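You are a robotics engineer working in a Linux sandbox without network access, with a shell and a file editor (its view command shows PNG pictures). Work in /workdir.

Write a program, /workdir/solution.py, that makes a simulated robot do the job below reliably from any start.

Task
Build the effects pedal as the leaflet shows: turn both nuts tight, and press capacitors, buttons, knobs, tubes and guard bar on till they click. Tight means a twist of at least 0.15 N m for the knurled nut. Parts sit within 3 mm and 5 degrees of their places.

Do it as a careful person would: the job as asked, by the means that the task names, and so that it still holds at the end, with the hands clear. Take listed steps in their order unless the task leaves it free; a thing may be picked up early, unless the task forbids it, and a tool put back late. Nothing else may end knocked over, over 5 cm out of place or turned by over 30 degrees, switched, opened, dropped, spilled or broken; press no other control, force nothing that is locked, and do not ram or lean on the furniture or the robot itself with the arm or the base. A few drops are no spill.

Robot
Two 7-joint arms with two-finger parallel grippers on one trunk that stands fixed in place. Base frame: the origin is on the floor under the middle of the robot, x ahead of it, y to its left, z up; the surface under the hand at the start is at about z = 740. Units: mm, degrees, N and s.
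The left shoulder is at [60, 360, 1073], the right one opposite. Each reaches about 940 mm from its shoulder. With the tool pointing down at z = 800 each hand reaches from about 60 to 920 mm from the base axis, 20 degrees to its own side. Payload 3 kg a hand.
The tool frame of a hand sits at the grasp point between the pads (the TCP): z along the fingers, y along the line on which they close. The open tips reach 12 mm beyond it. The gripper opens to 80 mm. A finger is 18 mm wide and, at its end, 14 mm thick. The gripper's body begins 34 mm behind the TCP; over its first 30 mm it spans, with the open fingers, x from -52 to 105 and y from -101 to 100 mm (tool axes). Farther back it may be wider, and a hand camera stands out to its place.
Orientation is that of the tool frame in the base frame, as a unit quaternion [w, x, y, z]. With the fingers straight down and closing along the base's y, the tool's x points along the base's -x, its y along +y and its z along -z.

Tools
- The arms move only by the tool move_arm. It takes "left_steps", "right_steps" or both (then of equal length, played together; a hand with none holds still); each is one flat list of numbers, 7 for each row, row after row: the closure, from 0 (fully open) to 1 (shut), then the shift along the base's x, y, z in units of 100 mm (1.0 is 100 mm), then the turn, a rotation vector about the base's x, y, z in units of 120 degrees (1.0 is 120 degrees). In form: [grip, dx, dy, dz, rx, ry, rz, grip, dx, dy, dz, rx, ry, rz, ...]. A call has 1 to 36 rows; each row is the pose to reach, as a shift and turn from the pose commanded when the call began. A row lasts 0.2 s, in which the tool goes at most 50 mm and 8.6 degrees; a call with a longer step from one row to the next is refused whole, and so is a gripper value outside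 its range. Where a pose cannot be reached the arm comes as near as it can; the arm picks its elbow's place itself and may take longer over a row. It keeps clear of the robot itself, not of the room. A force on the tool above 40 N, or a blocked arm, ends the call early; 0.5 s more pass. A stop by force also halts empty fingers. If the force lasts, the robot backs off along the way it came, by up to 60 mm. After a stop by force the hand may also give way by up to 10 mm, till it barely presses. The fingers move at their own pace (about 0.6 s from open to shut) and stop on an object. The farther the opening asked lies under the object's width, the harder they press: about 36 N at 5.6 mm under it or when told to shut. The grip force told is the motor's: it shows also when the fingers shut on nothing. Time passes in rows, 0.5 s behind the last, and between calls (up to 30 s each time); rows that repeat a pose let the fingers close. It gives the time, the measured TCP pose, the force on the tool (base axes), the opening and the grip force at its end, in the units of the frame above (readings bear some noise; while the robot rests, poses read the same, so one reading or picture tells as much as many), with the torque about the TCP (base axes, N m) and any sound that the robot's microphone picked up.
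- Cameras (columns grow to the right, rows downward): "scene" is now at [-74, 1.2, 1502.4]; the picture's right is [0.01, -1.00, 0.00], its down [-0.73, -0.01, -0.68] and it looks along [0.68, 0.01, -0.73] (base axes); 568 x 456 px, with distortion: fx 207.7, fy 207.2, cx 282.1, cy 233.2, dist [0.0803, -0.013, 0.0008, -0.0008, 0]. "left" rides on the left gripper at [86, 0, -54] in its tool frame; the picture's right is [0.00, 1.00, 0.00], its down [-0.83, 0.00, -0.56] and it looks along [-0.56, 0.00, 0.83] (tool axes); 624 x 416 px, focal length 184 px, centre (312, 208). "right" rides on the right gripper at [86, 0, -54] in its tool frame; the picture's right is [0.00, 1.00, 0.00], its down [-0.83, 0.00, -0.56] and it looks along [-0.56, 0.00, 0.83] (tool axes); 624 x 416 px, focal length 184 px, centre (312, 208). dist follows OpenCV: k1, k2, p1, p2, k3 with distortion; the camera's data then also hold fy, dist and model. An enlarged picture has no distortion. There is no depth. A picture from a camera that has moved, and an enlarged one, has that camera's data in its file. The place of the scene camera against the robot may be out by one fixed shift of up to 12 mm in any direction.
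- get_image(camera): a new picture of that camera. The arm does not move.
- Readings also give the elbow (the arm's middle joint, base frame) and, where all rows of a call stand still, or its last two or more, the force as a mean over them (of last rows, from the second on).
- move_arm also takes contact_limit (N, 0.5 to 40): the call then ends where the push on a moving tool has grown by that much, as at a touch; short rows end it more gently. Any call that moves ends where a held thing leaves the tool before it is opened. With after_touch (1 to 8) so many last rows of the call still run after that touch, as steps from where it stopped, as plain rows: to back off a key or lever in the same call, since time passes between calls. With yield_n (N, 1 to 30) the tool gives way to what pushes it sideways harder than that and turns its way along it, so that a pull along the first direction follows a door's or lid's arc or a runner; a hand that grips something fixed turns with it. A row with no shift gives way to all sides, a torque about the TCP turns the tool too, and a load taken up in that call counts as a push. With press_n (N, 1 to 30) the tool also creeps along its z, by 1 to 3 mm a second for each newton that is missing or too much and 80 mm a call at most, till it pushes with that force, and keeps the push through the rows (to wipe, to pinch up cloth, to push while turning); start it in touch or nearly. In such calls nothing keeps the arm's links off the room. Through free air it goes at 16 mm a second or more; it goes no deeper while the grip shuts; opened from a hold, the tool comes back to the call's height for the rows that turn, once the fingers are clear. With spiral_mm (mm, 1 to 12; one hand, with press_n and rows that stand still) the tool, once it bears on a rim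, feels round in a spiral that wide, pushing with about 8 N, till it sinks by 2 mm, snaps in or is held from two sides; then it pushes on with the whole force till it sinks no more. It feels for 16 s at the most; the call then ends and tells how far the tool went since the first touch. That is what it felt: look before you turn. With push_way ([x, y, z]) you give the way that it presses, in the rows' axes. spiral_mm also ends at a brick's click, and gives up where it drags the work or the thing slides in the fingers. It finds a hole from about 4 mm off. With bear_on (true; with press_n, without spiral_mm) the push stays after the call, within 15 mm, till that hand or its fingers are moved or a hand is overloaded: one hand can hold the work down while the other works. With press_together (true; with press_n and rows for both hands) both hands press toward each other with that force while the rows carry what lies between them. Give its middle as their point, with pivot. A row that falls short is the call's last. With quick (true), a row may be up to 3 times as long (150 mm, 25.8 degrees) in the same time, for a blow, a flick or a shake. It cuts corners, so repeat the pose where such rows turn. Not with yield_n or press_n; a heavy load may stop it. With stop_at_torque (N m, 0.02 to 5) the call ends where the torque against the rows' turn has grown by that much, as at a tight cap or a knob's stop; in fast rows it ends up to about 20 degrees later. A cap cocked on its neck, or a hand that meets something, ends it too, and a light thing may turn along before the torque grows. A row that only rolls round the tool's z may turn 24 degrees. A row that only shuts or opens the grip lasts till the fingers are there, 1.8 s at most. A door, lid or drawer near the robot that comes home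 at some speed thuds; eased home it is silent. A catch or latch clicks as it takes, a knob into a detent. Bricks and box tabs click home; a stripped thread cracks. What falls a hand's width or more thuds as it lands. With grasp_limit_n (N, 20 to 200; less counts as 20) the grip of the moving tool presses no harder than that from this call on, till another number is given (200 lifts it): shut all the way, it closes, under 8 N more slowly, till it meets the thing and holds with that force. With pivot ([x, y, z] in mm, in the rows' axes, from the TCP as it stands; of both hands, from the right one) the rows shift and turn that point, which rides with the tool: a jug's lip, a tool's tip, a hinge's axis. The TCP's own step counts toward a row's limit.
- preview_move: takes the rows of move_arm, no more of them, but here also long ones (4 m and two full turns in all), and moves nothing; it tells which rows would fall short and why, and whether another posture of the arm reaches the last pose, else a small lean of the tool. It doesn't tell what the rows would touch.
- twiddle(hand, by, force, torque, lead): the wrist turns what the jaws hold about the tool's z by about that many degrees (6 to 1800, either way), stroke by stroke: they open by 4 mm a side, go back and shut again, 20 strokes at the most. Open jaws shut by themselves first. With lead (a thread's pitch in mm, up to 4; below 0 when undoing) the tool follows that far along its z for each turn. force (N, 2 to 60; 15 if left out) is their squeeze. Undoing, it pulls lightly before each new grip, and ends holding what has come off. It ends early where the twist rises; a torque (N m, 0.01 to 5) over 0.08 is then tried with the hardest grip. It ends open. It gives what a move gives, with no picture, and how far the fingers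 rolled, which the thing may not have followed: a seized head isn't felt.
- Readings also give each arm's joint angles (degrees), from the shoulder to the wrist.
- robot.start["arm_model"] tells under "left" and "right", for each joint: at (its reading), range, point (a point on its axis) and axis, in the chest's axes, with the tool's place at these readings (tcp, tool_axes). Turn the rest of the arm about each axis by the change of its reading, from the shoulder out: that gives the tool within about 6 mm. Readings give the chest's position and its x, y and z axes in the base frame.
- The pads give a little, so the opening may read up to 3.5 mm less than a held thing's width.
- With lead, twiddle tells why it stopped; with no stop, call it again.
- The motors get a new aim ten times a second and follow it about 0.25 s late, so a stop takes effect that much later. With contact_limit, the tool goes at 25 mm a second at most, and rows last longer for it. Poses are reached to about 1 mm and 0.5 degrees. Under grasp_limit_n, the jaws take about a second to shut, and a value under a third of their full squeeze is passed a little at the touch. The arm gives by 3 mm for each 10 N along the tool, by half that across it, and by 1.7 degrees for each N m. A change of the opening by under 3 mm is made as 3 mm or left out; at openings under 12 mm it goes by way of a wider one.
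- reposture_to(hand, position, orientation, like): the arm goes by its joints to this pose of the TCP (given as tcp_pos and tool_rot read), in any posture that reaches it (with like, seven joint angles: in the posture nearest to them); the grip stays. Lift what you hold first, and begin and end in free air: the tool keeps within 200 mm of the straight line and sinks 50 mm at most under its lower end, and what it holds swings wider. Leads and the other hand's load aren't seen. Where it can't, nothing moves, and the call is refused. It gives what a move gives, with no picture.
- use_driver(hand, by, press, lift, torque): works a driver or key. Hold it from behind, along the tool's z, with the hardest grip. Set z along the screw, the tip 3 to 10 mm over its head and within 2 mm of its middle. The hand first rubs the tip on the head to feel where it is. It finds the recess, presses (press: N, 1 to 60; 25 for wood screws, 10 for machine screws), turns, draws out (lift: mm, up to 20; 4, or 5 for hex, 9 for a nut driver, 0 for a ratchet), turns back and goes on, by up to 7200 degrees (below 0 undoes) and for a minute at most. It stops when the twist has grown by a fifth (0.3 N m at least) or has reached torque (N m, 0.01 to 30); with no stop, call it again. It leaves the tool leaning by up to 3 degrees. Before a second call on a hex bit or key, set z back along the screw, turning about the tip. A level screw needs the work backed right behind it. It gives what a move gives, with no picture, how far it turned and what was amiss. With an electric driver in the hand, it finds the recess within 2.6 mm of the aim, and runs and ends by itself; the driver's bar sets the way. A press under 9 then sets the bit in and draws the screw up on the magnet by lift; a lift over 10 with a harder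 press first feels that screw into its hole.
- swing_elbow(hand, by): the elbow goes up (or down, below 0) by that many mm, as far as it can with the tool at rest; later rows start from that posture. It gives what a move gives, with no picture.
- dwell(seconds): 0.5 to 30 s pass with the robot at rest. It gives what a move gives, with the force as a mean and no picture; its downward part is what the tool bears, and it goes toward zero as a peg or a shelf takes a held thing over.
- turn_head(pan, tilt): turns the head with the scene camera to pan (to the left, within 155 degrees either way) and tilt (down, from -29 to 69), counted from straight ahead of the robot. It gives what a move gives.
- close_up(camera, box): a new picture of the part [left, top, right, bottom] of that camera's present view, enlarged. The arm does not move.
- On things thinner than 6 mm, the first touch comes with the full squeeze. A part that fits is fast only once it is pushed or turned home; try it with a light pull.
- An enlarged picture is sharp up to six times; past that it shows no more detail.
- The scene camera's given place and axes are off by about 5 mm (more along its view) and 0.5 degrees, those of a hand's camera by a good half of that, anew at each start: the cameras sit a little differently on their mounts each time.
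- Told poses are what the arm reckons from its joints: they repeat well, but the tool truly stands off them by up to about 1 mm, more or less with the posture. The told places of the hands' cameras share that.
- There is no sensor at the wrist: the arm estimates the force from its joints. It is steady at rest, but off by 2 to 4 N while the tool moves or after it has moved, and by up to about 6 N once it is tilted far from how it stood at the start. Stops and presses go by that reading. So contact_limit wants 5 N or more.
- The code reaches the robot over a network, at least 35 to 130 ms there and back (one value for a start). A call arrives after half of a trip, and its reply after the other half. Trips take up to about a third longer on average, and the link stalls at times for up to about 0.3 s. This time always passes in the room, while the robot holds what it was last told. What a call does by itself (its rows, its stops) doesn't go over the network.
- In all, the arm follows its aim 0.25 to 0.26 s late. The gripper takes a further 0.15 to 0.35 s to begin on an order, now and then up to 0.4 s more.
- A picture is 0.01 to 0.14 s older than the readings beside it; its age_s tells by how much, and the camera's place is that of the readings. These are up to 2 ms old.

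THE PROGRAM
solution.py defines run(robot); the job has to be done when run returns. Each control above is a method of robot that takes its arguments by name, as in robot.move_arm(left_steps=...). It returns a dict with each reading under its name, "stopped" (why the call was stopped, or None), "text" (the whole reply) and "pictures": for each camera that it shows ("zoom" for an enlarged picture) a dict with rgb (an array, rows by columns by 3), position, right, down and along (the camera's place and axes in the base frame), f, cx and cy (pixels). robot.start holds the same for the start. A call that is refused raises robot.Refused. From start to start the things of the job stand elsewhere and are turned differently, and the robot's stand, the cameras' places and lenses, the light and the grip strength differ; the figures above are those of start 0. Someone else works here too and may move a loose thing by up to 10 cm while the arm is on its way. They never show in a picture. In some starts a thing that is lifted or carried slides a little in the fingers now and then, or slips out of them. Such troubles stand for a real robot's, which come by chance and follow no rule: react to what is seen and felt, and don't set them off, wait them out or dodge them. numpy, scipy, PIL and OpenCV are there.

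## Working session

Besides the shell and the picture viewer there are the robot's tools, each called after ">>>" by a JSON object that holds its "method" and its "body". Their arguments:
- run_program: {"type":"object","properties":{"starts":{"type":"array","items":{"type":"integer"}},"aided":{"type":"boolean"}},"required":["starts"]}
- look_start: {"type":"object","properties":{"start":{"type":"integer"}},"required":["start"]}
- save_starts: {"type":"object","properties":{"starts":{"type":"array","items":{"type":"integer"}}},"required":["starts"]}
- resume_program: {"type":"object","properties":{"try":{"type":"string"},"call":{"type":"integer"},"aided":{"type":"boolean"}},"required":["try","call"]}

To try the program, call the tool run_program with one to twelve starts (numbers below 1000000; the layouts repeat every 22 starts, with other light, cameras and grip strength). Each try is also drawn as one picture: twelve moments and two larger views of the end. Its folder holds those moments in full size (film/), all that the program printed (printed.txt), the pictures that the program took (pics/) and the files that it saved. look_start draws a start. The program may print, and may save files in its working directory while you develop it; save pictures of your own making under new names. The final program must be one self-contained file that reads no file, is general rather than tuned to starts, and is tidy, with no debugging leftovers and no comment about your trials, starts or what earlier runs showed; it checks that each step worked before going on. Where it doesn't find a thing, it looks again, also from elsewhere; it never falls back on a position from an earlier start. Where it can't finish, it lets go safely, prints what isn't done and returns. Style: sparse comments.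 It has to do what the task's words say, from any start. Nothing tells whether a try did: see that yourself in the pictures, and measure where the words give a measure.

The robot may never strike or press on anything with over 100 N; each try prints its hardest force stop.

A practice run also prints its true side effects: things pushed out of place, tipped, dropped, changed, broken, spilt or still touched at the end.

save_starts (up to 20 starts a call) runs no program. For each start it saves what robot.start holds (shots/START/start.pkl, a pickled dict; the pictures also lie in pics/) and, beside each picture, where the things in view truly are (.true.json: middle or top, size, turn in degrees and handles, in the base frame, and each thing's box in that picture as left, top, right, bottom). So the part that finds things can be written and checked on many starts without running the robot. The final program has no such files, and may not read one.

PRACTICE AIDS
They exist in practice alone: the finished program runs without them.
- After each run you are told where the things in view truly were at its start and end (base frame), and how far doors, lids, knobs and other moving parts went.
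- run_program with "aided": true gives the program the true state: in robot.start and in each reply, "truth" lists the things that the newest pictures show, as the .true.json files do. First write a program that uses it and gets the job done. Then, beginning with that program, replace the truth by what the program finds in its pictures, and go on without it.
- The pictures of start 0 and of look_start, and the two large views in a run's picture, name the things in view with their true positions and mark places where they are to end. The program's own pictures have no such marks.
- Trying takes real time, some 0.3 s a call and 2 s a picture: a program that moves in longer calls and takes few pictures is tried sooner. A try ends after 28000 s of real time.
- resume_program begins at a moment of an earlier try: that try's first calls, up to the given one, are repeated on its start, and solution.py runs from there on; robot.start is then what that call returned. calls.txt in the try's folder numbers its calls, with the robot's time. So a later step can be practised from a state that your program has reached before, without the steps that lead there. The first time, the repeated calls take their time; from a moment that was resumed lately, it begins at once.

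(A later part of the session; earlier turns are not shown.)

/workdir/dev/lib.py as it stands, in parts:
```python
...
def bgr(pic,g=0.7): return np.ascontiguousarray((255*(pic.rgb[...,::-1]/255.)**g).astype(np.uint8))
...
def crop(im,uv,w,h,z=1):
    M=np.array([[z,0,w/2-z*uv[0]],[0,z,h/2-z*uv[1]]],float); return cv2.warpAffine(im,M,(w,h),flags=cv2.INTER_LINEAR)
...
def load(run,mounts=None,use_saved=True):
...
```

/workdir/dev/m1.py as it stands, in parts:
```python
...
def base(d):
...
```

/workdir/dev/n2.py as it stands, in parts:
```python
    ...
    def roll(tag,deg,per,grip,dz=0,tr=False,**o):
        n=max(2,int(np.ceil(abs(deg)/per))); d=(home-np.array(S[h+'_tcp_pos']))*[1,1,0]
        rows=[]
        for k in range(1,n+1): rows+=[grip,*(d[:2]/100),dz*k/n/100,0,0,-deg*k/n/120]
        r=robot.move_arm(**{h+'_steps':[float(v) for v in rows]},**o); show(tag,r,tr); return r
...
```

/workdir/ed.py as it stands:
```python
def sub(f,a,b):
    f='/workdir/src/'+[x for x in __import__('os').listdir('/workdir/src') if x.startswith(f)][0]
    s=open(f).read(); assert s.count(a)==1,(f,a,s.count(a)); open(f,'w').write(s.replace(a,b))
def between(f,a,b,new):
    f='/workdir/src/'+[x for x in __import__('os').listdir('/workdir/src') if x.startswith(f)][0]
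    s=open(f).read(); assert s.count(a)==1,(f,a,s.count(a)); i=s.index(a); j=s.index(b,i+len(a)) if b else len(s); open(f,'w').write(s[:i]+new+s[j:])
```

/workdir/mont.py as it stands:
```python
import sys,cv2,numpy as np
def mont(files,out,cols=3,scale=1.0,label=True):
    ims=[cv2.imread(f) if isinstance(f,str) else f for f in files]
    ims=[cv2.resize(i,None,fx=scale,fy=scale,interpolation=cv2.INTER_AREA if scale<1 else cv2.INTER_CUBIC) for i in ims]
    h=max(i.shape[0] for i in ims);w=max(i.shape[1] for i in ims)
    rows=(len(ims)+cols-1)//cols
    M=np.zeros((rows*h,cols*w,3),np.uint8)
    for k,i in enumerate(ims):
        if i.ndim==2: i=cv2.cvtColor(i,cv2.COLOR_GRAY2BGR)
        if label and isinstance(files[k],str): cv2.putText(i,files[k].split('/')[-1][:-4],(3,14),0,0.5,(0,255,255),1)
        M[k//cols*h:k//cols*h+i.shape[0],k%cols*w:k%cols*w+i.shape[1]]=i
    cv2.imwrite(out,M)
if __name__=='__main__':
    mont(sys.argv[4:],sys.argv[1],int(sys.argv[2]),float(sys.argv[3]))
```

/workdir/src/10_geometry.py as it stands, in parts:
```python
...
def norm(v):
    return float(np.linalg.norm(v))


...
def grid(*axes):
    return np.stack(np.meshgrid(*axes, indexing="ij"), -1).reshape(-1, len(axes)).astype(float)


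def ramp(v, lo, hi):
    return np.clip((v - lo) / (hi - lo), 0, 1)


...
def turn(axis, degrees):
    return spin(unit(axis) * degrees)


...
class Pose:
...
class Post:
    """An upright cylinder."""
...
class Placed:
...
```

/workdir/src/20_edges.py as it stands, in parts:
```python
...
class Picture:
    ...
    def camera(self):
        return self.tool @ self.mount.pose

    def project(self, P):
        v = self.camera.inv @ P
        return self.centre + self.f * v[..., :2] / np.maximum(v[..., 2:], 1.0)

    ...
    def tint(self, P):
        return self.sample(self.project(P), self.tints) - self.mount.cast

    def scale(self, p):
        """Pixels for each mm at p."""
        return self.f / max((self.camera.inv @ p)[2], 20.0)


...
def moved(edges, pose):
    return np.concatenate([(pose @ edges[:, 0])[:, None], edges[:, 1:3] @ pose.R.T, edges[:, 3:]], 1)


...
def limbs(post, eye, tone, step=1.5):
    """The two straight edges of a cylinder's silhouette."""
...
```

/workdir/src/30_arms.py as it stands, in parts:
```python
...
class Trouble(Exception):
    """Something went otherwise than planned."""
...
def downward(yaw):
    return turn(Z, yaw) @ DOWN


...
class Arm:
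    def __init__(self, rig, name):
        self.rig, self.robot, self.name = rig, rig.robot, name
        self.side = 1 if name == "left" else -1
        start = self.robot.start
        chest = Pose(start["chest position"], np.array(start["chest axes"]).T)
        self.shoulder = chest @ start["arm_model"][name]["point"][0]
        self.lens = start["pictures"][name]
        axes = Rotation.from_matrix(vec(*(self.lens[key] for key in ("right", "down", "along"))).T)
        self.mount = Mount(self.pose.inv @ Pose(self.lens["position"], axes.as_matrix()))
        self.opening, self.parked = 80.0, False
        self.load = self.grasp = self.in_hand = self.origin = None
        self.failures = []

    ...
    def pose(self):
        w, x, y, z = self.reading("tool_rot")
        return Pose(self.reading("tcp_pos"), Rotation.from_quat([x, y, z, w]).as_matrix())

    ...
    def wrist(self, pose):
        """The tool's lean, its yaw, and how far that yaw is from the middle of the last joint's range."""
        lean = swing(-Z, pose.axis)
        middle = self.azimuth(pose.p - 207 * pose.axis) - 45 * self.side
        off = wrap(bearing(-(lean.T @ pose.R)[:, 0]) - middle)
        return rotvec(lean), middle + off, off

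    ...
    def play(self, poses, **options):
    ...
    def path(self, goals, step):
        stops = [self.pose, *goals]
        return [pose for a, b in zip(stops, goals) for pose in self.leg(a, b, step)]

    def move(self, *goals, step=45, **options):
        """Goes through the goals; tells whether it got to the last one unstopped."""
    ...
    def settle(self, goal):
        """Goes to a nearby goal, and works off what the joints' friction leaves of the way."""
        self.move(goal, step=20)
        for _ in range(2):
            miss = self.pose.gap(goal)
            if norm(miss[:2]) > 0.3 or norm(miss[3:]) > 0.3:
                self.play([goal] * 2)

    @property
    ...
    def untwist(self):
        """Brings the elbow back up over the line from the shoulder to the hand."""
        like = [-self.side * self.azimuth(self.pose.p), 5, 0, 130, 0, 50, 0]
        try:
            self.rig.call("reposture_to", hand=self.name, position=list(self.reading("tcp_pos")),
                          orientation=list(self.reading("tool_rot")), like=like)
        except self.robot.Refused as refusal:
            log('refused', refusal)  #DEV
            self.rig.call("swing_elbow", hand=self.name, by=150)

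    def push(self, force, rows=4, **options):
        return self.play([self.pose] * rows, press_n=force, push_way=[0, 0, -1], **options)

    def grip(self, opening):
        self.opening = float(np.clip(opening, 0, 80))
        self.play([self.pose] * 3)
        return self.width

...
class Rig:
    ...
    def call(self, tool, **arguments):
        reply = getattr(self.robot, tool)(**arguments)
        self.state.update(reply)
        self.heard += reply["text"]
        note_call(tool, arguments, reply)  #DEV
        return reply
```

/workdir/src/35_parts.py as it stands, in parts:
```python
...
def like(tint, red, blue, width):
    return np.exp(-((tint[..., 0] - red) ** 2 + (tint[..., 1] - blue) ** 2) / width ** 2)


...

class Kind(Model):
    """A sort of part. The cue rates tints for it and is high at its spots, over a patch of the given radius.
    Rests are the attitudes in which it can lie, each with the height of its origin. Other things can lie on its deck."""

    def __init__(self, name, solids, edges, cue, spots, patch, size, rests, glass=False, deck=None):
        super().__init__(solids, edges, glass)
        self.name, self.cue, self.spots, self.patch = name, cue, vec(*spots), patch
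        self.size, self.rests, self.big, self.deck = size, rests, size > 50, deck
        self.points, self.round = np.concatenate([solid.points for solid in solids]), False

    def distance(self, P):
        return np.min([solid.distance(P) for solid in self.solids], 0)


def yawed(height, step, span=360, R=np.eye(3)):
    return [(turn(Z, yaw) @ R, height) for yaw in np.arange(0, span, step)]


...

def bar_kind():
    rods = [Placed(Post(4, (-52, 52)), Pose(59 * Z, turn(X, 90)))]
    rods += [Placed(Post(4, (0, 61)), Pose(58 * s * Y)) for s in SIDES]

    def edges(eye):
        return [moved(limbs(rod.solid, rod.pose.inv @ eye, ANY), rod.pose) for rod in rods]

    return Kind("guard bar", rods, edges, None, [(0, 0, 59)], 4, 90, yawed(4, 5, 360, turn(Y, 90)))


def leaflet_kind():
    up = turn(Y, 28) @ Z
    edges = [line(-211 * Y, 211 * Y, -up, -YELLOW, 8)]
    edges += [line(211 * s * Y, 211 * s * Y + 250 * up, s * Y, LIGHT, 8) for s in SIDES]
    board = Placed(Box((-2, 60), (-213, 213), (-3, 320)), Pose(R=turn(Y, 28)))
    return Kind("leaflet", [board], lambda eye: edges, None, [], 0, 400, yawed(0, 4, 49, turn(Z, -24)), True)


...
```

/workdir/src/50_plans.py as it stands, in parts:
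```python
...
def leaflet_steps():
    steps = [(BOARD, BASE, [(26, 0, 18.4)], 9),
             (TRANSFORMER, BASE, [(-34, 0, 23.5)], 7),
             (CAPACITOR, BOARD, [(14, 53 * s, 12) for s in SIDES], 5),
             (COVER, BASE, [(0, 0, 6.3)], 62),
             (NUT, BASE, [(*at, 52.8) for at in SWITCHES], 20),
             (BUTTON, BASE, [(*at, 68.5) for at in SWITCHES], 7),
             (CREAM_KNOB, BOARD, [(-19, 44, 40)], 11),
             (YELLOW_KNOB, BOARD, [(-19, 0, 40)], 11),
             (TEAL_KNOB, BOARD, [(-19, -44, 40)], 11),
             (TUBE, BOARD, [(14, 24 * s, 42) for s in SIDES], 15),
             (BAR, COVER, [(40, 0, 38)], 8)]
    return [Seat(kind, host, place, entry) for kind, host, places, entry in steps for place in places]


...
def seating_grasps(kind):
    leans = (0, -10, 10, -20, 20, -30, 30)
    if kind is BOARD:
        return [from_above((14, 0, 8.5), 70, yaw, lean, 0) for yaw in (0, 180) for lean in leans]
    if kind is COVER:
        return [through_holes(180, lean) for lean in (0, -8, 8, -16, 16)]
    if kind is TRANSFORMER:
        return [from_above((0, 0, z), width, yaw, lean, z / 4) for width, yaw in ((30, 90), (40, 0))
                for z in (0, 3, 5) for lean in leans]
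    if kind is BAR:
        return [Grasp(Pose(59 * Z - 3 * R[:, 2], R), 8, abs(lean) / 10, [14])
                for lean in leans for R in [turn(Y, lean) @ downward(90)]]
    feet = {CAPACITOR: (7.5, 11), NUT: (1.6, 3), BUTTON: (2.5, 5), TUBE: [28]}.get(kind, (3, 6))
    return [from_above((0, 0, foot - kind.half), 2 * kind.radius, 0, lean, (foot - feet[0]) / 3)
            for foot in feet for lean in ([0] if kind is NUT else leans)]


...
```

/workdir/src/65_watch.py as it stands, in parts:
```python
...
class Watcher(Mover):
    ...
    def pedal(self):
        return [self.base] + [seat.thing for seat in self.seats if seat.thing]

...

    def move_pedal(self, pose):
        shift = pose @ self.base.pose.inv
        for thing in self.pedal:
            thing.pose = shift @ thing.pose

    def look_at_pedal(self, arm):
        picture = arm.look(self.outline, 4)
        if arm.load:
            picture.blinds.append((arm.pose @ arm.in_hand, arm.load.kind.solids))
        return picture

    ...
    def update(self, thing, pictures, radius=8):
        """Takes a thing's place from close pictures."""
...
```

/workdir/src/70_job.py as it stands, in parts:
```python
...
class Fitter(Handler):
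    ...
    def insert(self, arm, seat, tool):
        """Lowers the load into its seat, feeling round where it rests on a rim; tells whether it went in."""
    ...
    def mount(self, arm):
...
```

```bash
cd /workdir; for s in 12 16 17; do echo == $s; grep -E "twid|nut above|lower nut|DONE nut" runs/012_start$s/log.txt | sed -E "s/j \[[^]]*\]//; s/\{[^}]*\}//" | cut -c1-190; done; head -30 runs/015_start14/printed.txt | cut -c1-160
```

```text
== 12
lower nut [-0.4 -0.1  6. ] False
  .281 twid l [718.8, 42.4, 816.0] F [-0.1, -1.0, -0.3] w 34.9   fingers rolled: 720.0 strokes: 5
nut above [-1.5  0.   4.2] 34.9
  .285 twid l [718.5, 42.3, 814.3] F [-0.5, -0.8, 0.9] w 34.9   fingers rolled: 720.0 strokes: 5
nut above [-1.8 -0.1  2.5] 34.9
  .289 twid l [719.1, 41.9, 815.2] F [-0.4, -1.8, 1.0] w 34.6   fingers rolled: 720.0 strokes: 6
nut above [-1.2 -0.5  3.4] 34.6
  .293 twid l [719.6, 42.6, 816.0] F [-0.6, -1.4, 0.7] w 34.6   fingers rolled: 152.0 strokes: 4 stopped: the twist at the wrist rose to the torque asked for
nut above [-0.7  0.2  4.2] 34.6
DONE nut TRUE d [-0.7  0.8  0. ] tilt 0 yaw -177.0 t 650.6
lower nut [0.2 0.3 6.7] False
  .320 twid r [720.3, -62.4, 817.4] F [0.6, 0.1, -0.4] w 34.6   fingers rolled: 720.0 strokes: 5
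nut above [ 0.4 -0.1  6.2] 34.6
  .324 twid r [719.6, -62.8, 812.6] F [0.7, -0.4, -2.0] w 34.9   fingers rolled: 720.0 strokes: 5
nut above [-0.3 -0.5  1.4] 34.9
  .328 twid r [719.7, -63.1, 814.1] F [0.8, 1.0, -1.6] w 34.6   fingers rolled: 720.0 strokes: 5
nut above [-0.2 -0.8  2.9] 34.6
  .332 twid r [718.8, -61.4, 813.7] F [2.0, -1.8, -0.2] w 34.0   fingers rolled: 297.0 strokes: 4 stopped: the twist at the wrist rose to the torque asked for
nut above [-1.1  0.9  2.5] 34.0
DONE nut TRUE d [0.6 0.5 0.2] tilt 0 yaw 132.0 t 873.0
== 16
lower nut [ 0.2 -0.  11.4] False
  .268 twid r [665.7, -14.6, 817.8] F [0.3, 1.6, 0.1] w 34.5   fingers rolled: 720.0 strokes: 5
nut above [-1.2 -1.   5. ] 34.5
  .270 twid r [666.0, -14.8, 813.3] F [1.0, 2.0, 0.9] w 34.8   fingers rolled: 720.0 strokes: 5
nut above [-0.9 -1.2  0.5] 34.8
  .274 twid r [667.2, -15.5, 814.2] F [-0.9, 1.2, -1.5] w 34.5   fingers rolled: 720.0 strokes: 5
nut above [ 0.3 -1.9  1.4] 34.5
  .277 twid r [665.9, -17.0, 817.0] F [-1.3, 1.7, 0.5] w 34.2   fingers rolled: 365.0 strokes: 6 stopped: the twist at the wrist rose to the torque asked for
nut above [-1.  -3.4  4.2] 34.2
DONE nut TRUE d [-0.  -0.7 -0.3] tilt 0 yaw -32.0 t 652.5
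lower nut [-0.7 -0.1  6.7] False
  .304 twid l [664.7, 86.6, 816.8] F [-0.6, 1.8, -0.8] w 34.8   fingers rolled: 720.0 strokes: 6
nut above [-0.9 -0.5  4.8] 34.8
  .308 twid l [664.0, 87.1, 813.4] F [-0.6, 0.5, -1.1] w 34.8   fingers rolled: 720.0 strokes: 6
nut above [-1.6 -0.   1.4] 34.8
  .310 twid l [664.2, 87.1, 814.7] F [-0.4, 2.7, -0.1] w 34.5   fingers rolled: 720.0 strokes: 6
nut above [-1.4 -0.   2.7] 34.5
  .312 twid l [663.7, 87.0, 815.5] F [-2.3, 0.6, -0.4] w 34.2   fingers rolled: 141.0 strokes: 4 stopped: the twist at the wrist rose to the torque asked for
nut above [-1.9 -0.1  3.5] 34.2
DONE nut TRUE d [ 0.3  0.9 -0.4] tilt 0 yaw -5.0 t 873.8
== 17
lower nut [ 0.6 -0.7 10.3] False
  .232 twid l [665.9, -12.4, 815.2] F [-0.3, -0.6, -2.2] w 34.7   fingers rolled: 720.0 strokes: 6
nut above [-0.9 -0.4  3.8] 34.7
  .234 twid l [663.4, -12.4, 812.9] F [-0.6, -0.5, -1.6] w 34.7   fingers rolled: 720.0 strokes: 6
nut above [-3.4 -0.4  1.5] 34.7
  .238 twid l [662.6, -13.5, 811.8] F [0.2, -1.2, -0.8] w 35.0   fingers rolled: 720.0 strokes: 6
nut above [-4.2 -1.5  0.4] 35.0
  .242 twid l [662.6, -13.4, 815.6] F [-0.6, 0.2, -2.0] w 34.5   fingers rolled: 232.0 strokes: 4 stopped: the twist at the wrist rose to the torque asked for
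nut above [-4.2 -1.4  4.2] 34.5
DONE nut TRUE d [-0.9 -1.3 -0.5] tilt 0 yaw 162.0 t 581.9
lower nut [-0.   0.2  6. ] False
  .271 twid r [665.3, 90.6, 815.7] F [0.7, -1.7, -1.4] w 34.7   fingers rolled: 720.0 strokes: 6
nut above [ 0.1 -0.8  4. ] 34.7
  .273 twid r [664.8, 90.4, 812.1] F [0.9, -1.3, -1.5] w 34.7   fingers rolled: 720.0 strokes: 6
nut above [-0.4 -1.   0.4] 34.7
  .276 twid r [664.0, 90.1, 813.5] F [1.7, -1.9, -1.4] w 34.5   fingers rolled: 720.0 strokes: 7
nut above [-1.2 -1.3  1.8] 34.5
  .280 twid r [665.1, 91.1, 814.6] F [1.0, 0.3, -1.2] w 34.7   fingers rolled: 205.0 strokes: 4 stopped: the twist at the wrist rose to the torque asked for
nut above [-0.1 -0.3  2.9] 34.7
DONE nut TRUE d [ 1.3 -0.9  0.3] tilt 0 yaw -110.0 t 815.3
['d n', 569.0, -62.0, 808.0, -142.0, 'bas', 605.0, -10.0, 783.0, -90.0]
open 425.6 [569.4, -61.8, 820.7] F [-0.4, -2.5, -0.4] M 0.09 w 34.2 g 0.0 j7 -114.4 
back 428.2 [569.1, -61.8, 820.2] F [-1.4, -0.8, 1.4] M -0.01 w 34.2 g 0.1 j7 73.2 
shut 429.8 [570.0, -61.4, 820.0] F [-2.0, -1.1, 0.8] M 0.07 w 23.0 g 18.3 j7 73.1 
turn 435.2 [568.9, -61.5, 819.3] F [-6.1, 1.3, -0.2] M 0.01 w 23.0 g 18.7 j7 -177.0 ['d n', 570.0, -62.0, 807.0, -63.0, 'bas', 606.0, -10.0, 783.0, -90.0]
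open 437.1 [570.0, -62.7, 819.2] F [-3.3, -0.8, -0.9] M 0.17 w 33.8 g 0.0 j7 -176.5 
back 440.2 [570.1, -60.9, 820.0] F [0.8, -3.3, -0.8] M -0.03 w 33.8 g 0.0 j7 67.1 
shut 441.7 [568.8, -62.3, 819.7] F [0.3, -2.8, 0.2] M 0.03 w 22.7 g 17.9 j7 66.5 
turn 447.1 [569.5, -62.3, 819.1] F [-3.1, -2.2, -0.7] M 0.01 w 22.7 g 17.6 j7 -183.7 ['d n', 570.0, -62.0, 806.0, 15.0, 'bas', 606.0, -10.0, 783.0, -90.0]
open 448.4 [569.6, -61.3, 819.3] F [-2.5, -1.4, -1.0] M 0.03 w 33.5 g 0.1 j7 -183.6 
back 451.6 [570.0, -61.2, 818.8] F [-1.9, -1.2, -1.7] M 0.19 w 33.5 g 0.1 j7 65.1 
shut 454.2 [569.4, -62.2, 818.2] F [-1.2, -2.7, -0.4] M 0.04 w 21.6 g 18.7 j7 64.7 
turn 459.6 [568.9, -62.2, 817.7] F [-2.3, -3.7, -2.1] M 0.11 w 21.6 g 18.7 j7 -184.9 ['d n', 569.0, -62.0, 806.0, 93.0, 'bas', 605.0, -10.0, 783.0, -90.0]
open 461.6 [570.1, -61.4, 817.8] F [-2.8, -3.0, -1.9] M 0.0 w 33.5 g 0.1 j7 -185.0 
back 464.8 [569.2, -62.3, 817.9] F [-1.2, -2.3, -1.1] M 0.01 w 33.5 g 0.0 j7 64.9 
shut 467.4 [569.3, -61.6, 817.7] F [-1.2, -3.8, -2.6] M 0.19 w 22.3 g 19.1 j7 64.1 
turn 472.8 [570.1, -61.7, 817.0] F [-2.8, -2.2, -2.1] M 0.03 w 21.6 g 18.2 j7 -184.8 ['d n', 571.0, -62.0, 805.0, -178.0, 'bas', 606.0, -10.0, 783.0, -89.0]
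open 475.1 [569.0, -61.7, 817.1] F [-2.2, -0.7, -2.2] M 0.14 w 33.5 g 0.1 j7 -184.7 
back 478.3 [569.7, -61.8, 817.2] F [-0.7, -0.4, -1.4] M 0.17 w 33.5 g 0.2 j7 65.2 
shut 479.9 [569.4, -62.4, 817.6] F [-1.0, -0.7, -1.0] M -0.13 w 22.3 g 18.3 j7 64.7 
turn 485.3 [569.7, -61.7, 816.9] F [-1.7, -1.8, 2.5] M 0.11 w 21.6 g 18.8 j7 -185.1 ['d n', 570.0, -62.0, 804.0, -88.0, 'bas', 606.0, -10.0, 783.0, -90.0]
open 486.6 [569.5, -61.4, 816.4] F [-1.1, -1.5, -0.9] M 0.02 w 33.5 g 0.1 j7 -184.9 
back 489.8 [569.5, -62.1, 816.3] F [-1.3, 0.7, -1.6] M 0.06 w 33.5 g 0.1 j7 65.0 
shut 491.6 [569.6, -62.0, 816.4] F [-1.3, -0.1, -1.0] M 0.08 w 22.7 g 18.3 j7 64.8 
turn 497.0 [569.0, -61.9, 815.8] F [-0.4, -2.9, -1.2] M 0.02 w 21.6 g 18.4 j7 -185.3 ['d n', 569.0, -61.0, 803.0, 1.0, 'bas', 605.0, -9.0, 783.0, -90.0]
open 498.3 [570.0, -61.1, 815.7] F [-1.6, -0.3, -1.5] M -0.01 w 33.5 g 0.0 j7 -185.1 
back 501.5 [569.4, -62.2, 815.9] F [-4.4, -2.2, -0.3] M 0.08 w 33.5 g 0.0 j7 65.0 
shut 503.4 [569.2, -61.1, 815.6] F [-4.4, -1.9, -0.9] M 0.03 w 22.7 g 18.6 j7 64.6 
turn 508.8 [568.9, -61.6, 814.7] F [-6.9, -0.5, -0.9] M 0.17 w 21.6 g 18.2 j7 -185.2 ['d n', 569.0, -61.0, 803.0, 92.0, 'bas', 605.0, -9.0, 783.0, -90.0]
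open 510.3 [570.2, -62.6, 815.1] F [-3.2, -1.7, -2.6] M -0.01 w 33.5 g 0.1 j7 -184.9 
```

```bash
cd /workdir; cp -r src src_bak_012; cat dev/lib.py; cat dev/tb.py; grep -A6 "lower nut" runs/012_start16/log.txt | head -8 | cut -c1-250; python - <<'E'
import pickle,glob
s=pickle.load(open(sorted(glob.glob('shots/*/start.pkl'))[0],'rb'))
for h in ('left','right'): print(s['arm_model'][h]['range'])
E
```

```text
import sys,glob,pickle,os,importlib,types
sys.path.insert(0,'/workdir'); sys.path.insert(0,'/workdir/dev')
from mont import mont
for _f in sorted(glob.glob('/workdir/src/*.py')): exec(compile(open(_f).read(),_f,'exec'))
np.set_printoptions(precision=2,suppress=True,linewidth=170)
def bgr(pic,g=0.7): return np.ascontiguousarray((255*(pic.rgb[...,::-1]/255.)**g).astype(np.uint8))
def overlay(pic,model,pose,im=None,col=None,up=1):
    im=bgr(pic) if im is None else im
    t=Trace(pic,model,pose)
    if len(t.P)==0: return im
    t.match(2); m=t.misses(pose)
    for uv,w,e in zip(t.uv,t.weight,m):
        cv2.circle(im,(int(round(uv[0]*4)),int(round(uv[1]*4))),4,col or ((0,255,0) if w>0.5 and abs(e)<1.5 else (255,0,255)),-1,cv2.LINE_AA,2)
    return im
def crop(im,uv,w,h,z=1):
    M=np.array([[z,0,w/2-z*uv[0]],[0,z,h/2-z*uv[1]]],float); return cv2.warpAffine(im,M,(w,h),flags=cv2.INTER_LINEAR)
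def orthop(pic,O,ex,ey,ru,rv,res=0.2,grid=10):
    u=np.arange(ru[0],ru[1],res); v=np.arange(rv[1],rv[0],-res)
    P=np.array(O,float)+u[None,:,None]*np.array(ex,float)+v[:,None,None]*np.array(ey,float)
    im=cv2.remap(bgr(pic),pic.project(P).astype(np.float32),None,cv2.INTER_CUBIC)
    o=im.copy()
    for g in range(int(np.ceil(ru[0]/grid))*grid,int(ru[1])+1,grid):
        x=int(round((g-ru[0])/res)); cv2.line(o,(x,0),(x,im.shape[0]),(0,255,0),1); cv2.putText(im,str(g),(x+2,10),0,0.35,(0,255,255))
    for g in range(int(np.ceil(rv[0]/grid))*grid,int(rv[1])+1,grid):
        y=int(round((rv[1]-g)/res)); cv2.line(o,(0,y),(im.shape[1],y),(0,255,0),1); cv2.putText(im,str(g),(1,y-2),0,0.35,(0,255,255))
    return cv2.addWeighted(im,0.75,o,0.25,0)
def fitdims(dims,items,mounts,reaches=(4,2.5,1.5,1,0.6,0.5),fixed=()):
    """items: list of (pose,[pics]); fits dims, poses, mounts"""
    keys=[k for k in dims if k not in fixed]; dims=dict(dims); poses=[i[1] for i in items]
    nm=len(mounts); d0=dict(dims); base=[m.error for m in mounts]
    x=np.zeros(len(keys)+6*len(items)+6*nm)
    def un(x):
        d=dict(d0); d.update({k:d0[k]+v for k,v in zip(keys,x)}); o=len(keys)
        return d,[p.nudged(x[o+6*i:o+6*i+6]) for i,p in enumerate(poses)],[b.nudged(x[o+6*len(items)+6*i:][:6]) for i,b in enumerate(base)]
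    for reach in reaches:
        d,ps,ms=un(x)
        for m,e in zip(mounts,ms): m.error=e
        tr=[]
        for i,(make,_,pics,_) in enumerate(items):
            for p in pics:
                mod=make(d); t=Trace(p,mod,ps[i])
                if len(t.P)<4: continue
                t.match(max(2,round(reach*p.scale(ps[i].p))))
                eye=ps[i].inv@p.camera.p; E=np.concatenate(mod.edges(eye))[:,0]
                from scipy.spatial import cKDTree
                idx=cKDTree(E).query(t.P)[1]; D=[]
                for k in keys:
                    for h in (1e-3,-1e-3):
                        dd=dict(d); dd[k]+=h; E2=np.concatenate(make(dd).edges(eye))[:,0]
                        if E2.shape==E.shape: D.append((E2-E)[idx]/h); break
                    else: D.append(0*t.P)
                tr.append((i,t,t.P.copy(),np.array(D).reshape(len(keys),len(t.P),3)))
        x0=x.copy()
        def mis(x):
            _,ps,ms=un(x); out=[]
            for i,t,P,D in tr:
                t.P=P+np.tensordot((x-x0)[:len(keys)],D,1)
                e=ms[mounts.index(t.picture.mount)] if t.picture.mount in mounts else t.picture.mount.error
                out.append(t.misses(ps[i],t.picture.told@e))
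            return np.concatenate(out)
        w=np.concatenate([t.weight for _,t,_,_ in tr])
        x=solve(mis,w,[max(1,reaches[0]/2)]*len(keys)+[v for i in items for v in i[3]]+[3,3,3,.3,.3,.3]*nm,x,max(1,reach*1.2))
        r=mis(x); print('reach',reach,'q',np.mean(w/(1+(r/1.5)**4)).round(2),end='; ')
    d,ps,ms=un(x)
    for m,e in zip(mounts,ms): m.error=e
    print(); print({k:round(float(v),2) for k,v in d.items()})
    for p,i in zip(ps,items):
        if i[3][0]>.01: print('pose',p.p,rotvec(p.R))
    for m in mounts: print('mount',m.error.p,rotvec(m.error.R))
    return d,ps
import json
class FakeArm:
    def __init__(s,n): s.name=n
KINDS={k.name:k for k in (BASE,BOARD,COVER,STAND,BAR,LEAFLET,TRANSFORMER,NUT,TUBE,CAPACITOR,BUTTON,CREAM_KNOB,YELLOW_KNOB,TEAL_KNOB)}
def load(run,mounts=None,use_saved=True):
    if not run.startswith('/'): run='/workdir/runs/'+run.replace('/','_start')
    idx=pickle.load(open(run+'/index.pkl','rb')); files=sorted(glob.glob(run+'/pics/*_zoom.png'),key=lambda f:int(os.path.basename(f).split('_')[0]))
    class L:
        def __len__(s): return min(len(idx),len(files))
        def __getitem__(s,i):
            e=idx[i]; d=json.load(open(files[i][:-4]+'.json')); d['rgb']=cv2.imread(files[i])[...,::-1]; tool=Pose(*e['tool'])
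            if 'cam' in e: m=Mount(Pose(*e['cam'])); m.cast=e['cast']
            else: m=Mount(tool.inv@Pose(d['position'],Rotation.from_matrix(np.array([d['right'],d['down'],d['along']]).T).as_matrix())@Pose(*e['mount']))
            p=Picture(d,m,tool,[(Pose(*a),hand_solids(w)) for a,w in e['arms']]); p.tag=e['tag']; p.hand=e['hand']; p.truth=e['truth']; p.id=i; p.e=e
            k=0 if e['hand']=='left' else 1; p.width_mm=e['arms'][k][1]
            p.load=e.get('loads',[0,0])[k]; p.load=p.load and (KINDS[p.load[0]],Pose(*p.load[1:]))
            return p
        def tagged(s,t,hand=None): return [s[i] for i in range(len(s)) if idx[i]['tag'].startswith(t) and hand in(None,idx[i]['hand'])]
    l=L(); l.idx=idx; return l
def bench_of(pic):
    e=pic.e; base=[t for t in e['things'] if t[0]=='base'][0]; b=Bench(vec(*base[1][:2],e['level'])); b.mat=Pose(b.middle+vec(-20,0,0)); b.half=vec(169,348.5); b.bare=b.inside(b.cells)>4
    for n,p,R,f in e['things']: t=Thing(KINDS[n],Pose(p,R)); t.fixed=f; b.things.append(t)
    return b
DATA=[0,1,2,3,8,9,10,13,17,18]
def true_things(s):
    import truth; return truth.things(s%22)
def true_base(s): return np.array([t['centre'] for t in true_things(s) if 'base' in t['name']][0])-[0,0,34]
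from lib import *
import re
def tube_set(runs):
    out=[]
    for run in runs:
        L=load(run)
        for l in open('/workdir/runs/'+run.replace('/','_start')+'/log.txt'):
            m=re.match(r'see tube \[([\d, ]+)\] (\S+) \[([^\]]*)\]',l)
            if not m: continue
            ids=[int(v) for v in m[1].split(',')]; p=L[ids[-1]]; near=np.array(m[3].split(),float)
            ts=[t for t in p.truth or [] if 'tube' in t['name']]
            if not ts: continue
            t=min(ts,key=lambda t:norm(np.array(t['centre'])-near))
            pri=min([th for th in p.e['things'] if th[0]=='tube'],key=lambda th:norm(th[1]-near))
            out.append(dict(run=run,ids=ids,score=float(m[2]),true=t,prior=Pose(pri[1],pri[2]),pics=[L[i] for i in ids]))
    return out
if __name__=='__main__':
    D=tube_set(['012/%d'%s for s in (0,1,5,9,10,12,13,14,16,17)])
    print(len(D))
    for d in D: print(d['run'],d['ids'],d['score'],d['true']['centre'],d['true']['tilt'],d['true']['yaw'],'prior',d['prior'].p,round(bearing(d['prior'].axis)),round(angle(d['prior'].axis,Z)), 'view',round(angle(d['pics'][-1].camera.p-d['prior'].p,d['prior'].axis)),round(norm(d['pics'][-1].camera.p-d['prior'].p))) if d['score']<0.62 else 0
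    print(np.percentile([d['score'] for d in D],[10,25,50,75,90])); print(D[0]['true'])
    ims=[]
    for d in D:
        if (d['run'],d['ids'][0]) in (('012/0',446),('012/13',146)): ims.append(overlay(d['pics'][0],TUBE,d['prior'],im=bgr(d['pics'][0],0.55)))
    cv2.imwrite('/tmp/a.png',np.hstack(ims))
lower nut [ 0.2 -0.  11.4] False
  .267 move r [665.9, -13.7, 819.2] F [3.4, 4.4, -1.8] w 21.3 j [-12, 63, 55, 87, -58, 60, -76] {'press_n': 12, 'push_way': [0, 0, -1], 'spiral_mm': 3} the right tool went since the first touch: [-0.7, -0.2, 0.1] stopped in row 4 (right hand): it san
SPIRAL [-1.  -0.1  6.4] False
  .268 twid r [665.7, -14.6, 817.8] F [0.3, 1.6, 0.1] w 34.5 j [32, 44, -3, 91, 2, 44, 73] {'by': 720, 'lead': 1, 'torque': 0.3} fingers rolled: 720.0 strokes: 5
nut above [-1.2 -1.   5. ] 34.5
  .269 move r [666.7, -13.7, 815.7] F [-0.7, 1.0, -0.1] w 34.5 j [32, 45, -3, 90, 2, 44, 73] 
  .270 twid r [666.0, -14.8, 813.3] F [1.0, 2.0, 0.9] w 34.8 j [34, 45, -6, 89, 4, 45, 73] {'by': 720, 'lead': 1, 'torque': 0.3} fingers rolled: 720.0 strokes: 5
--
[[-164.0, 164.0], [-99.0, 99.0], [-164.0, 164.0], [6.0, 174.0], [-164.0, 164.0], [-33.0, 179.0], [-209.0, 119.0]]
[[-164.0, 164.0], [-99.0, 99.0], [-164.0, 164.0], [6.0, 174.0], [-164.0, 164.0], [-33.0, 179.0], [-209.0, 119.0]]
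```

```bash
cd /workdir; cat > /tmp/e1.py <<'E'
import sys; sys.path.insert(0,'/workdir')
from ed import *
# ---- arms
sub('30','''            if norm(miss[:2]) > 0.3 or norm(miss[3:]) > 0.3:
                self.play([goal] * 2)
''','''            if 0.3 < max(norm(miss[:2]), norm(miss[3:])) and norm(miss) < 5:
                self.play([goal] * 2)
''')
sub('30','''        except self.robot.Refused as refusal:
            log('refused', refusal)  #DEV
''','''        except Trouble as refusal:
            log('refused', refusal)  #DEV
''')
sub('30','''        reply = getattr(self.robot, tool)(**arguments)
        self.state.update(reply)
''','''        try:
            reply = getattr(self.robot, tool)(**arguments)
        except self.robot.Refused as refusal:
            raise Trouble(f"{tool} was refused: {refusal}") from refusal
        self.state.update(reply)
''')
sub('30','''    def push(self, force''','''    def roll(self, p, off):
        """Turns the tool, upright at a point, to a place in the last joint's range; gives how far it turned."""
        _, yaw, before = self.wrist(self.pose)
        self.move(Pose(p, downward(yaw - before + off)))
        return self.wrist(self.pose)[2] - before

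    def push(self, force''')
sub('30','''    def grip(self, opening):
        self.opening = float(np.clip(opening, 0, 80))
        self.play([self.pose] * 3)
''','''    def grip(self, opening, squeeze=200):
        self.opening = float(np.clip(opening, 0, 80))
        options = {"grasp_limit_n": squeeze} if squeeze != self.squeeze else {}
        self.squeeze = squeeze
        self.play([self.pose] * 3, **options)
''')
sub('30','''self.opening, self.parked = 80.0, False''','''self.opening, self.squeeze, self.parked = 80.0, 200, False''')
# ---- parts
between('35','def bar_kind():','def leaflet_kind','''def bar_kind():
    rods = [Placed(Post(4, (-52, 52)), Pose(19 * Z, turn(X, 90)))]
    rods += [Placed(Post(4, (-40, 21)), Pose(58 * s * Y)) for s in SIDES]

    def edges(eye):
        return [moved(limbs(rod.solid, rod.pose.inv @ eye, ANY), rod.pose) for rod in rods]

    spots = np.vstack([grid([0], range(-50, 51, 10), [19]), grid([0], (-58, 58), range(-35, 16, 10))])
    return Kind("guard bar", rods, edges, metallic, spots, 22, 74, yawed(4, 4, 360, turn(Y, 90)))


''')
sub('35','''class Kind(Model):''','''def metallic(tint):
    return np.maximum(like(tint, 0.12, -0.09, 0.1), ramp(abs(tint[..., 2]), 0.2, 0.4) * like(tint, 0.1, -0.08, 0.22))


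class Kind(Model):''')
# ---- plans
sub('50','(BAR, COVER, [(40, 0, 38)], 8)','(BAR, COVER, [(40, 0, 78)], 8)')
sub('50','Pose(59 * Z - 3 * R[:, 2], R)','Pose(19 * Z - 3 * R[:, 2], R)')
# ---- watch
between('65','    def move_pedal','    def look_at_pedal','''    def move_pedal(self, pose):
        for thing in self.pedal[1:]:
            thing.pose = pose @ (self.base.pose.inv @ thing.pose)
        self.base.pose = pose

''')
E
python /tmp/e1.py; grep -n "3 \* Z" src/*.py; cat > dev/b1.py <<'E'
from lib import *
L=load('012/1')
for i in (174,179,182,190,196):
    p=L[i]; print(i,p.hand,p.camera.p,[ (t['centre'],t['tilt'],t['yaw']) for t in p.truth if 'bar' in t['name']])
ims=[]
for i in (174,179,182,190,196):
    p=L[i]; c=vec(660,-192,759); uv=p.project(c); s=p.scale(c)
    cue=metallic(p.tints-p.mount.cast)
    a=crop(bgr(p),uv,300,300,1.6/s); b=crop(cv2.cvtColor((cue*255).astype(np.uint8),cv2.COLOR_GRAY2BGR),uv,300,300,1.6/s)
    ims.append(np.vstack([a,b]))
cv2.imwrite('/tmp/a.png',np.hstack(ims))
E
cd dev; python b1.py
```

```text
src/40_sight.py:306:                for new in [thing] + [Thing(BAR, thing.pose.shifted(3 * Z))] * (thing.kind is STAND):
src/65_watch.py:210:            thing.pose = shown.pose.shifted(3 * Z)
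src/70_job.py:189:        self.lower(arm, tool.shifted(-3 * Z), -Z)
174 right [ 454.61 -129.66 1111.91] [([660.0, -192.0, 759.0], 104, -86.0)]
179 right [ 610.21 -190.84 1062.41] [([660.0, -192.0, 759.0], 104, -86.0)]
182 right [ 610.21 -190.84 1062.41] [([660.0, -192.0, 759.0], 104, -86.0)]
190 right [ 375.17  -49.13 1092.07] [([660.0, -192.0, 759.0], 104, -86.0)]
196 right [ 570.65 -355.92 1081.83] [([660.0, -192.0, 759.0], 104, -86.0)]
```

View /tmp/a.png

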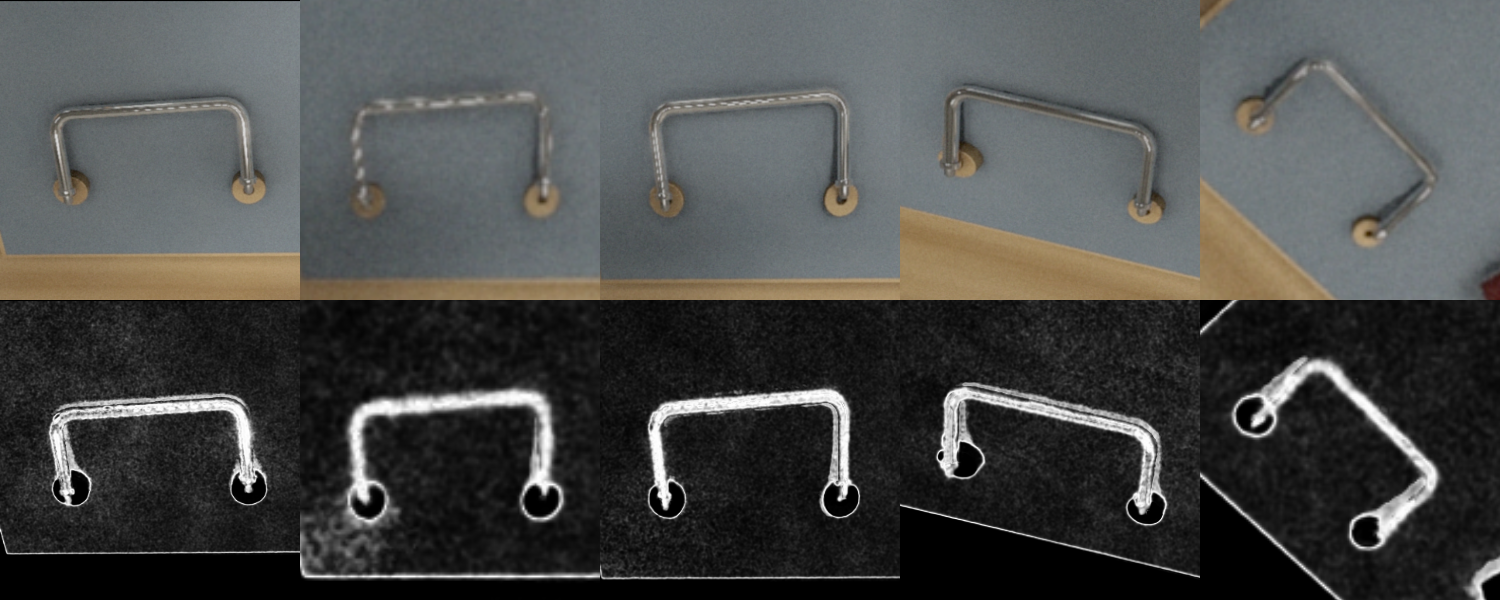

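```bash
cd /workdir; python - <<'E'
import json,glob
f=sorted(glob.glob('shots/0/pics/*scene*.true.json')+glob.glob('shots/0/*scene*.true.json'))[0]
d=json.load(open(f)); 
for t in (d if isinstance(d,list) else d.get('things',d)): print({k:v for k,v in t.items() if k not in('box',)})
E
grep -h -i -E "moved|someone" runs/012_start*/printed.txt | head; ls runs/012_start13
```

```text
{'name': 'circuit board', 'centre': [557.0, 211.0, 777.0], 'size': [136.0, 56.0, 43.0], 'yaw': 63.0, 'tilt': 5, 'foot_top_z': [749.0, 805.0]}
{'name': 'transformer', 'centre': [524.0, -37.0, 761.0], 'size': [40.0, 30.0, 24.0], 'yaw': 139.0, 'tilt': 0, 'foot_top_z': [749.0, 773.0]}
{'name': 'pedal cover', 'centre': [690.0, 185.0, 772.0], 'size': [160.0, 124.0, 47.0], 'yaw': -90.0, 'tilt': 0, 'foot_top_z': [749.0, 796.0], 'handles': [[747.0, 161.0, 787.0]]}
{'name': 'blue capacitor', 'centre': [772.0, -10.0, 756.0], 'size': [14.0, 14.0, 20.0], 'yaw': 145.0, 'tilt': 90, 'foot_top_z': [748.0, 764.0]}
{'name': 'blue capacitor', 'centre': [723.0, 53.0, 756.0], 'size': [14.0, 14.0, 20.0], 'yaw': 123.0, 'tilt': 90, 'foot_top_z': [748.0, 764.0]}
{'name': 'knurled nut', 'centre': [533.0, -301.0, 754.0], 'size': [24.0, 24.0, 10.0], 'yaw': 96.0, 'tilt': 0, 'foot_top_z': [749.0, 759.0]}
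{'name': 'knurled nut', 'centre': [477.0, -332.0, 754.0], 'size': [24.0, 24.0, 10.0], 'yaw': -31.0, 'tilt': 0, 'foot_top_z': [749.0, 759.0]}
{'name': 'foot button', 'centre': [755.0, -173.0, 756.0], 'size': [23.0, 23.0, 15.0], 'yaw': 64.0, 'tilt': 0, 'foot_top_z': [749.0, 764.0]}
{'name': 'foot button', 'centre': [672.0, -335.0, 756.0], 'size': [23.0, 23.0, 15.0], 'yaw': 96.0, 'tilt': 0, 'foot_top_z': [749.0, 764.0]}
{'name': 'cream knob', 'centre': [481.0, -246.0, 757.0], 'size': [19.0, 19.0, 17.0], 'yaw': -93.0, 'tilt': 0, 'foot_top_z': [749.0, 766.0]}
{'name': 'yellow knob', 'centre': [792.0, -274.0, 757.0], 'size': [19.0, 19.0, 17.0], 'yaw': -60.0, 'tilt': 0, 'foot_top_z': [749.0, 766.0]}
{'name': 'teal knob', 'centre': [829.0, -319.0, 749.0], 'size': [19.0, 19.0, 17.0], 'yaw': -103.0, 'tilt': 86, 'foot_top_z': [736.0, 762.0]}
{'name': 'amplifier tube', 'centre': [483.0, -104.0, 759.0], 'size': [21.0, 20.0, 57.0], 'yaw': -49.0, 'tilt': 92, 'foot_top_z': [746.0, 772.0]}
{'name': 'amplifier tube', 'centre': [705.0, -274.0, 759.0], 'size': [21.0, 20.0, 57.0], 'yaw': 110.0, 'tilt': 92, 'foot_top_z': [746.0, 772.0]}
{'name': 'guard bar', 'centre': [740.0, -290.0, 783.0], 'size': [127.0, 11.0, 63.0], 'yaw': -90.0, 'tilt': 0, 'foot_top_z': [752.0, 815.0]}
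{'name': 'pedal base', 'centre': [655.0, -60.0, 783.0], 'size': [160.0, 124.0, 68.0], 'yaw': -90.0, 'tilt': 0, 'foot_top_z': [749.0, 817.0]}
Refused: row 1 steps farther than a row can; nothing moved
bench.pkl
calls.txt
film
film.png
index.pkl
log.txt
pics
printed.txt
solution.py
```

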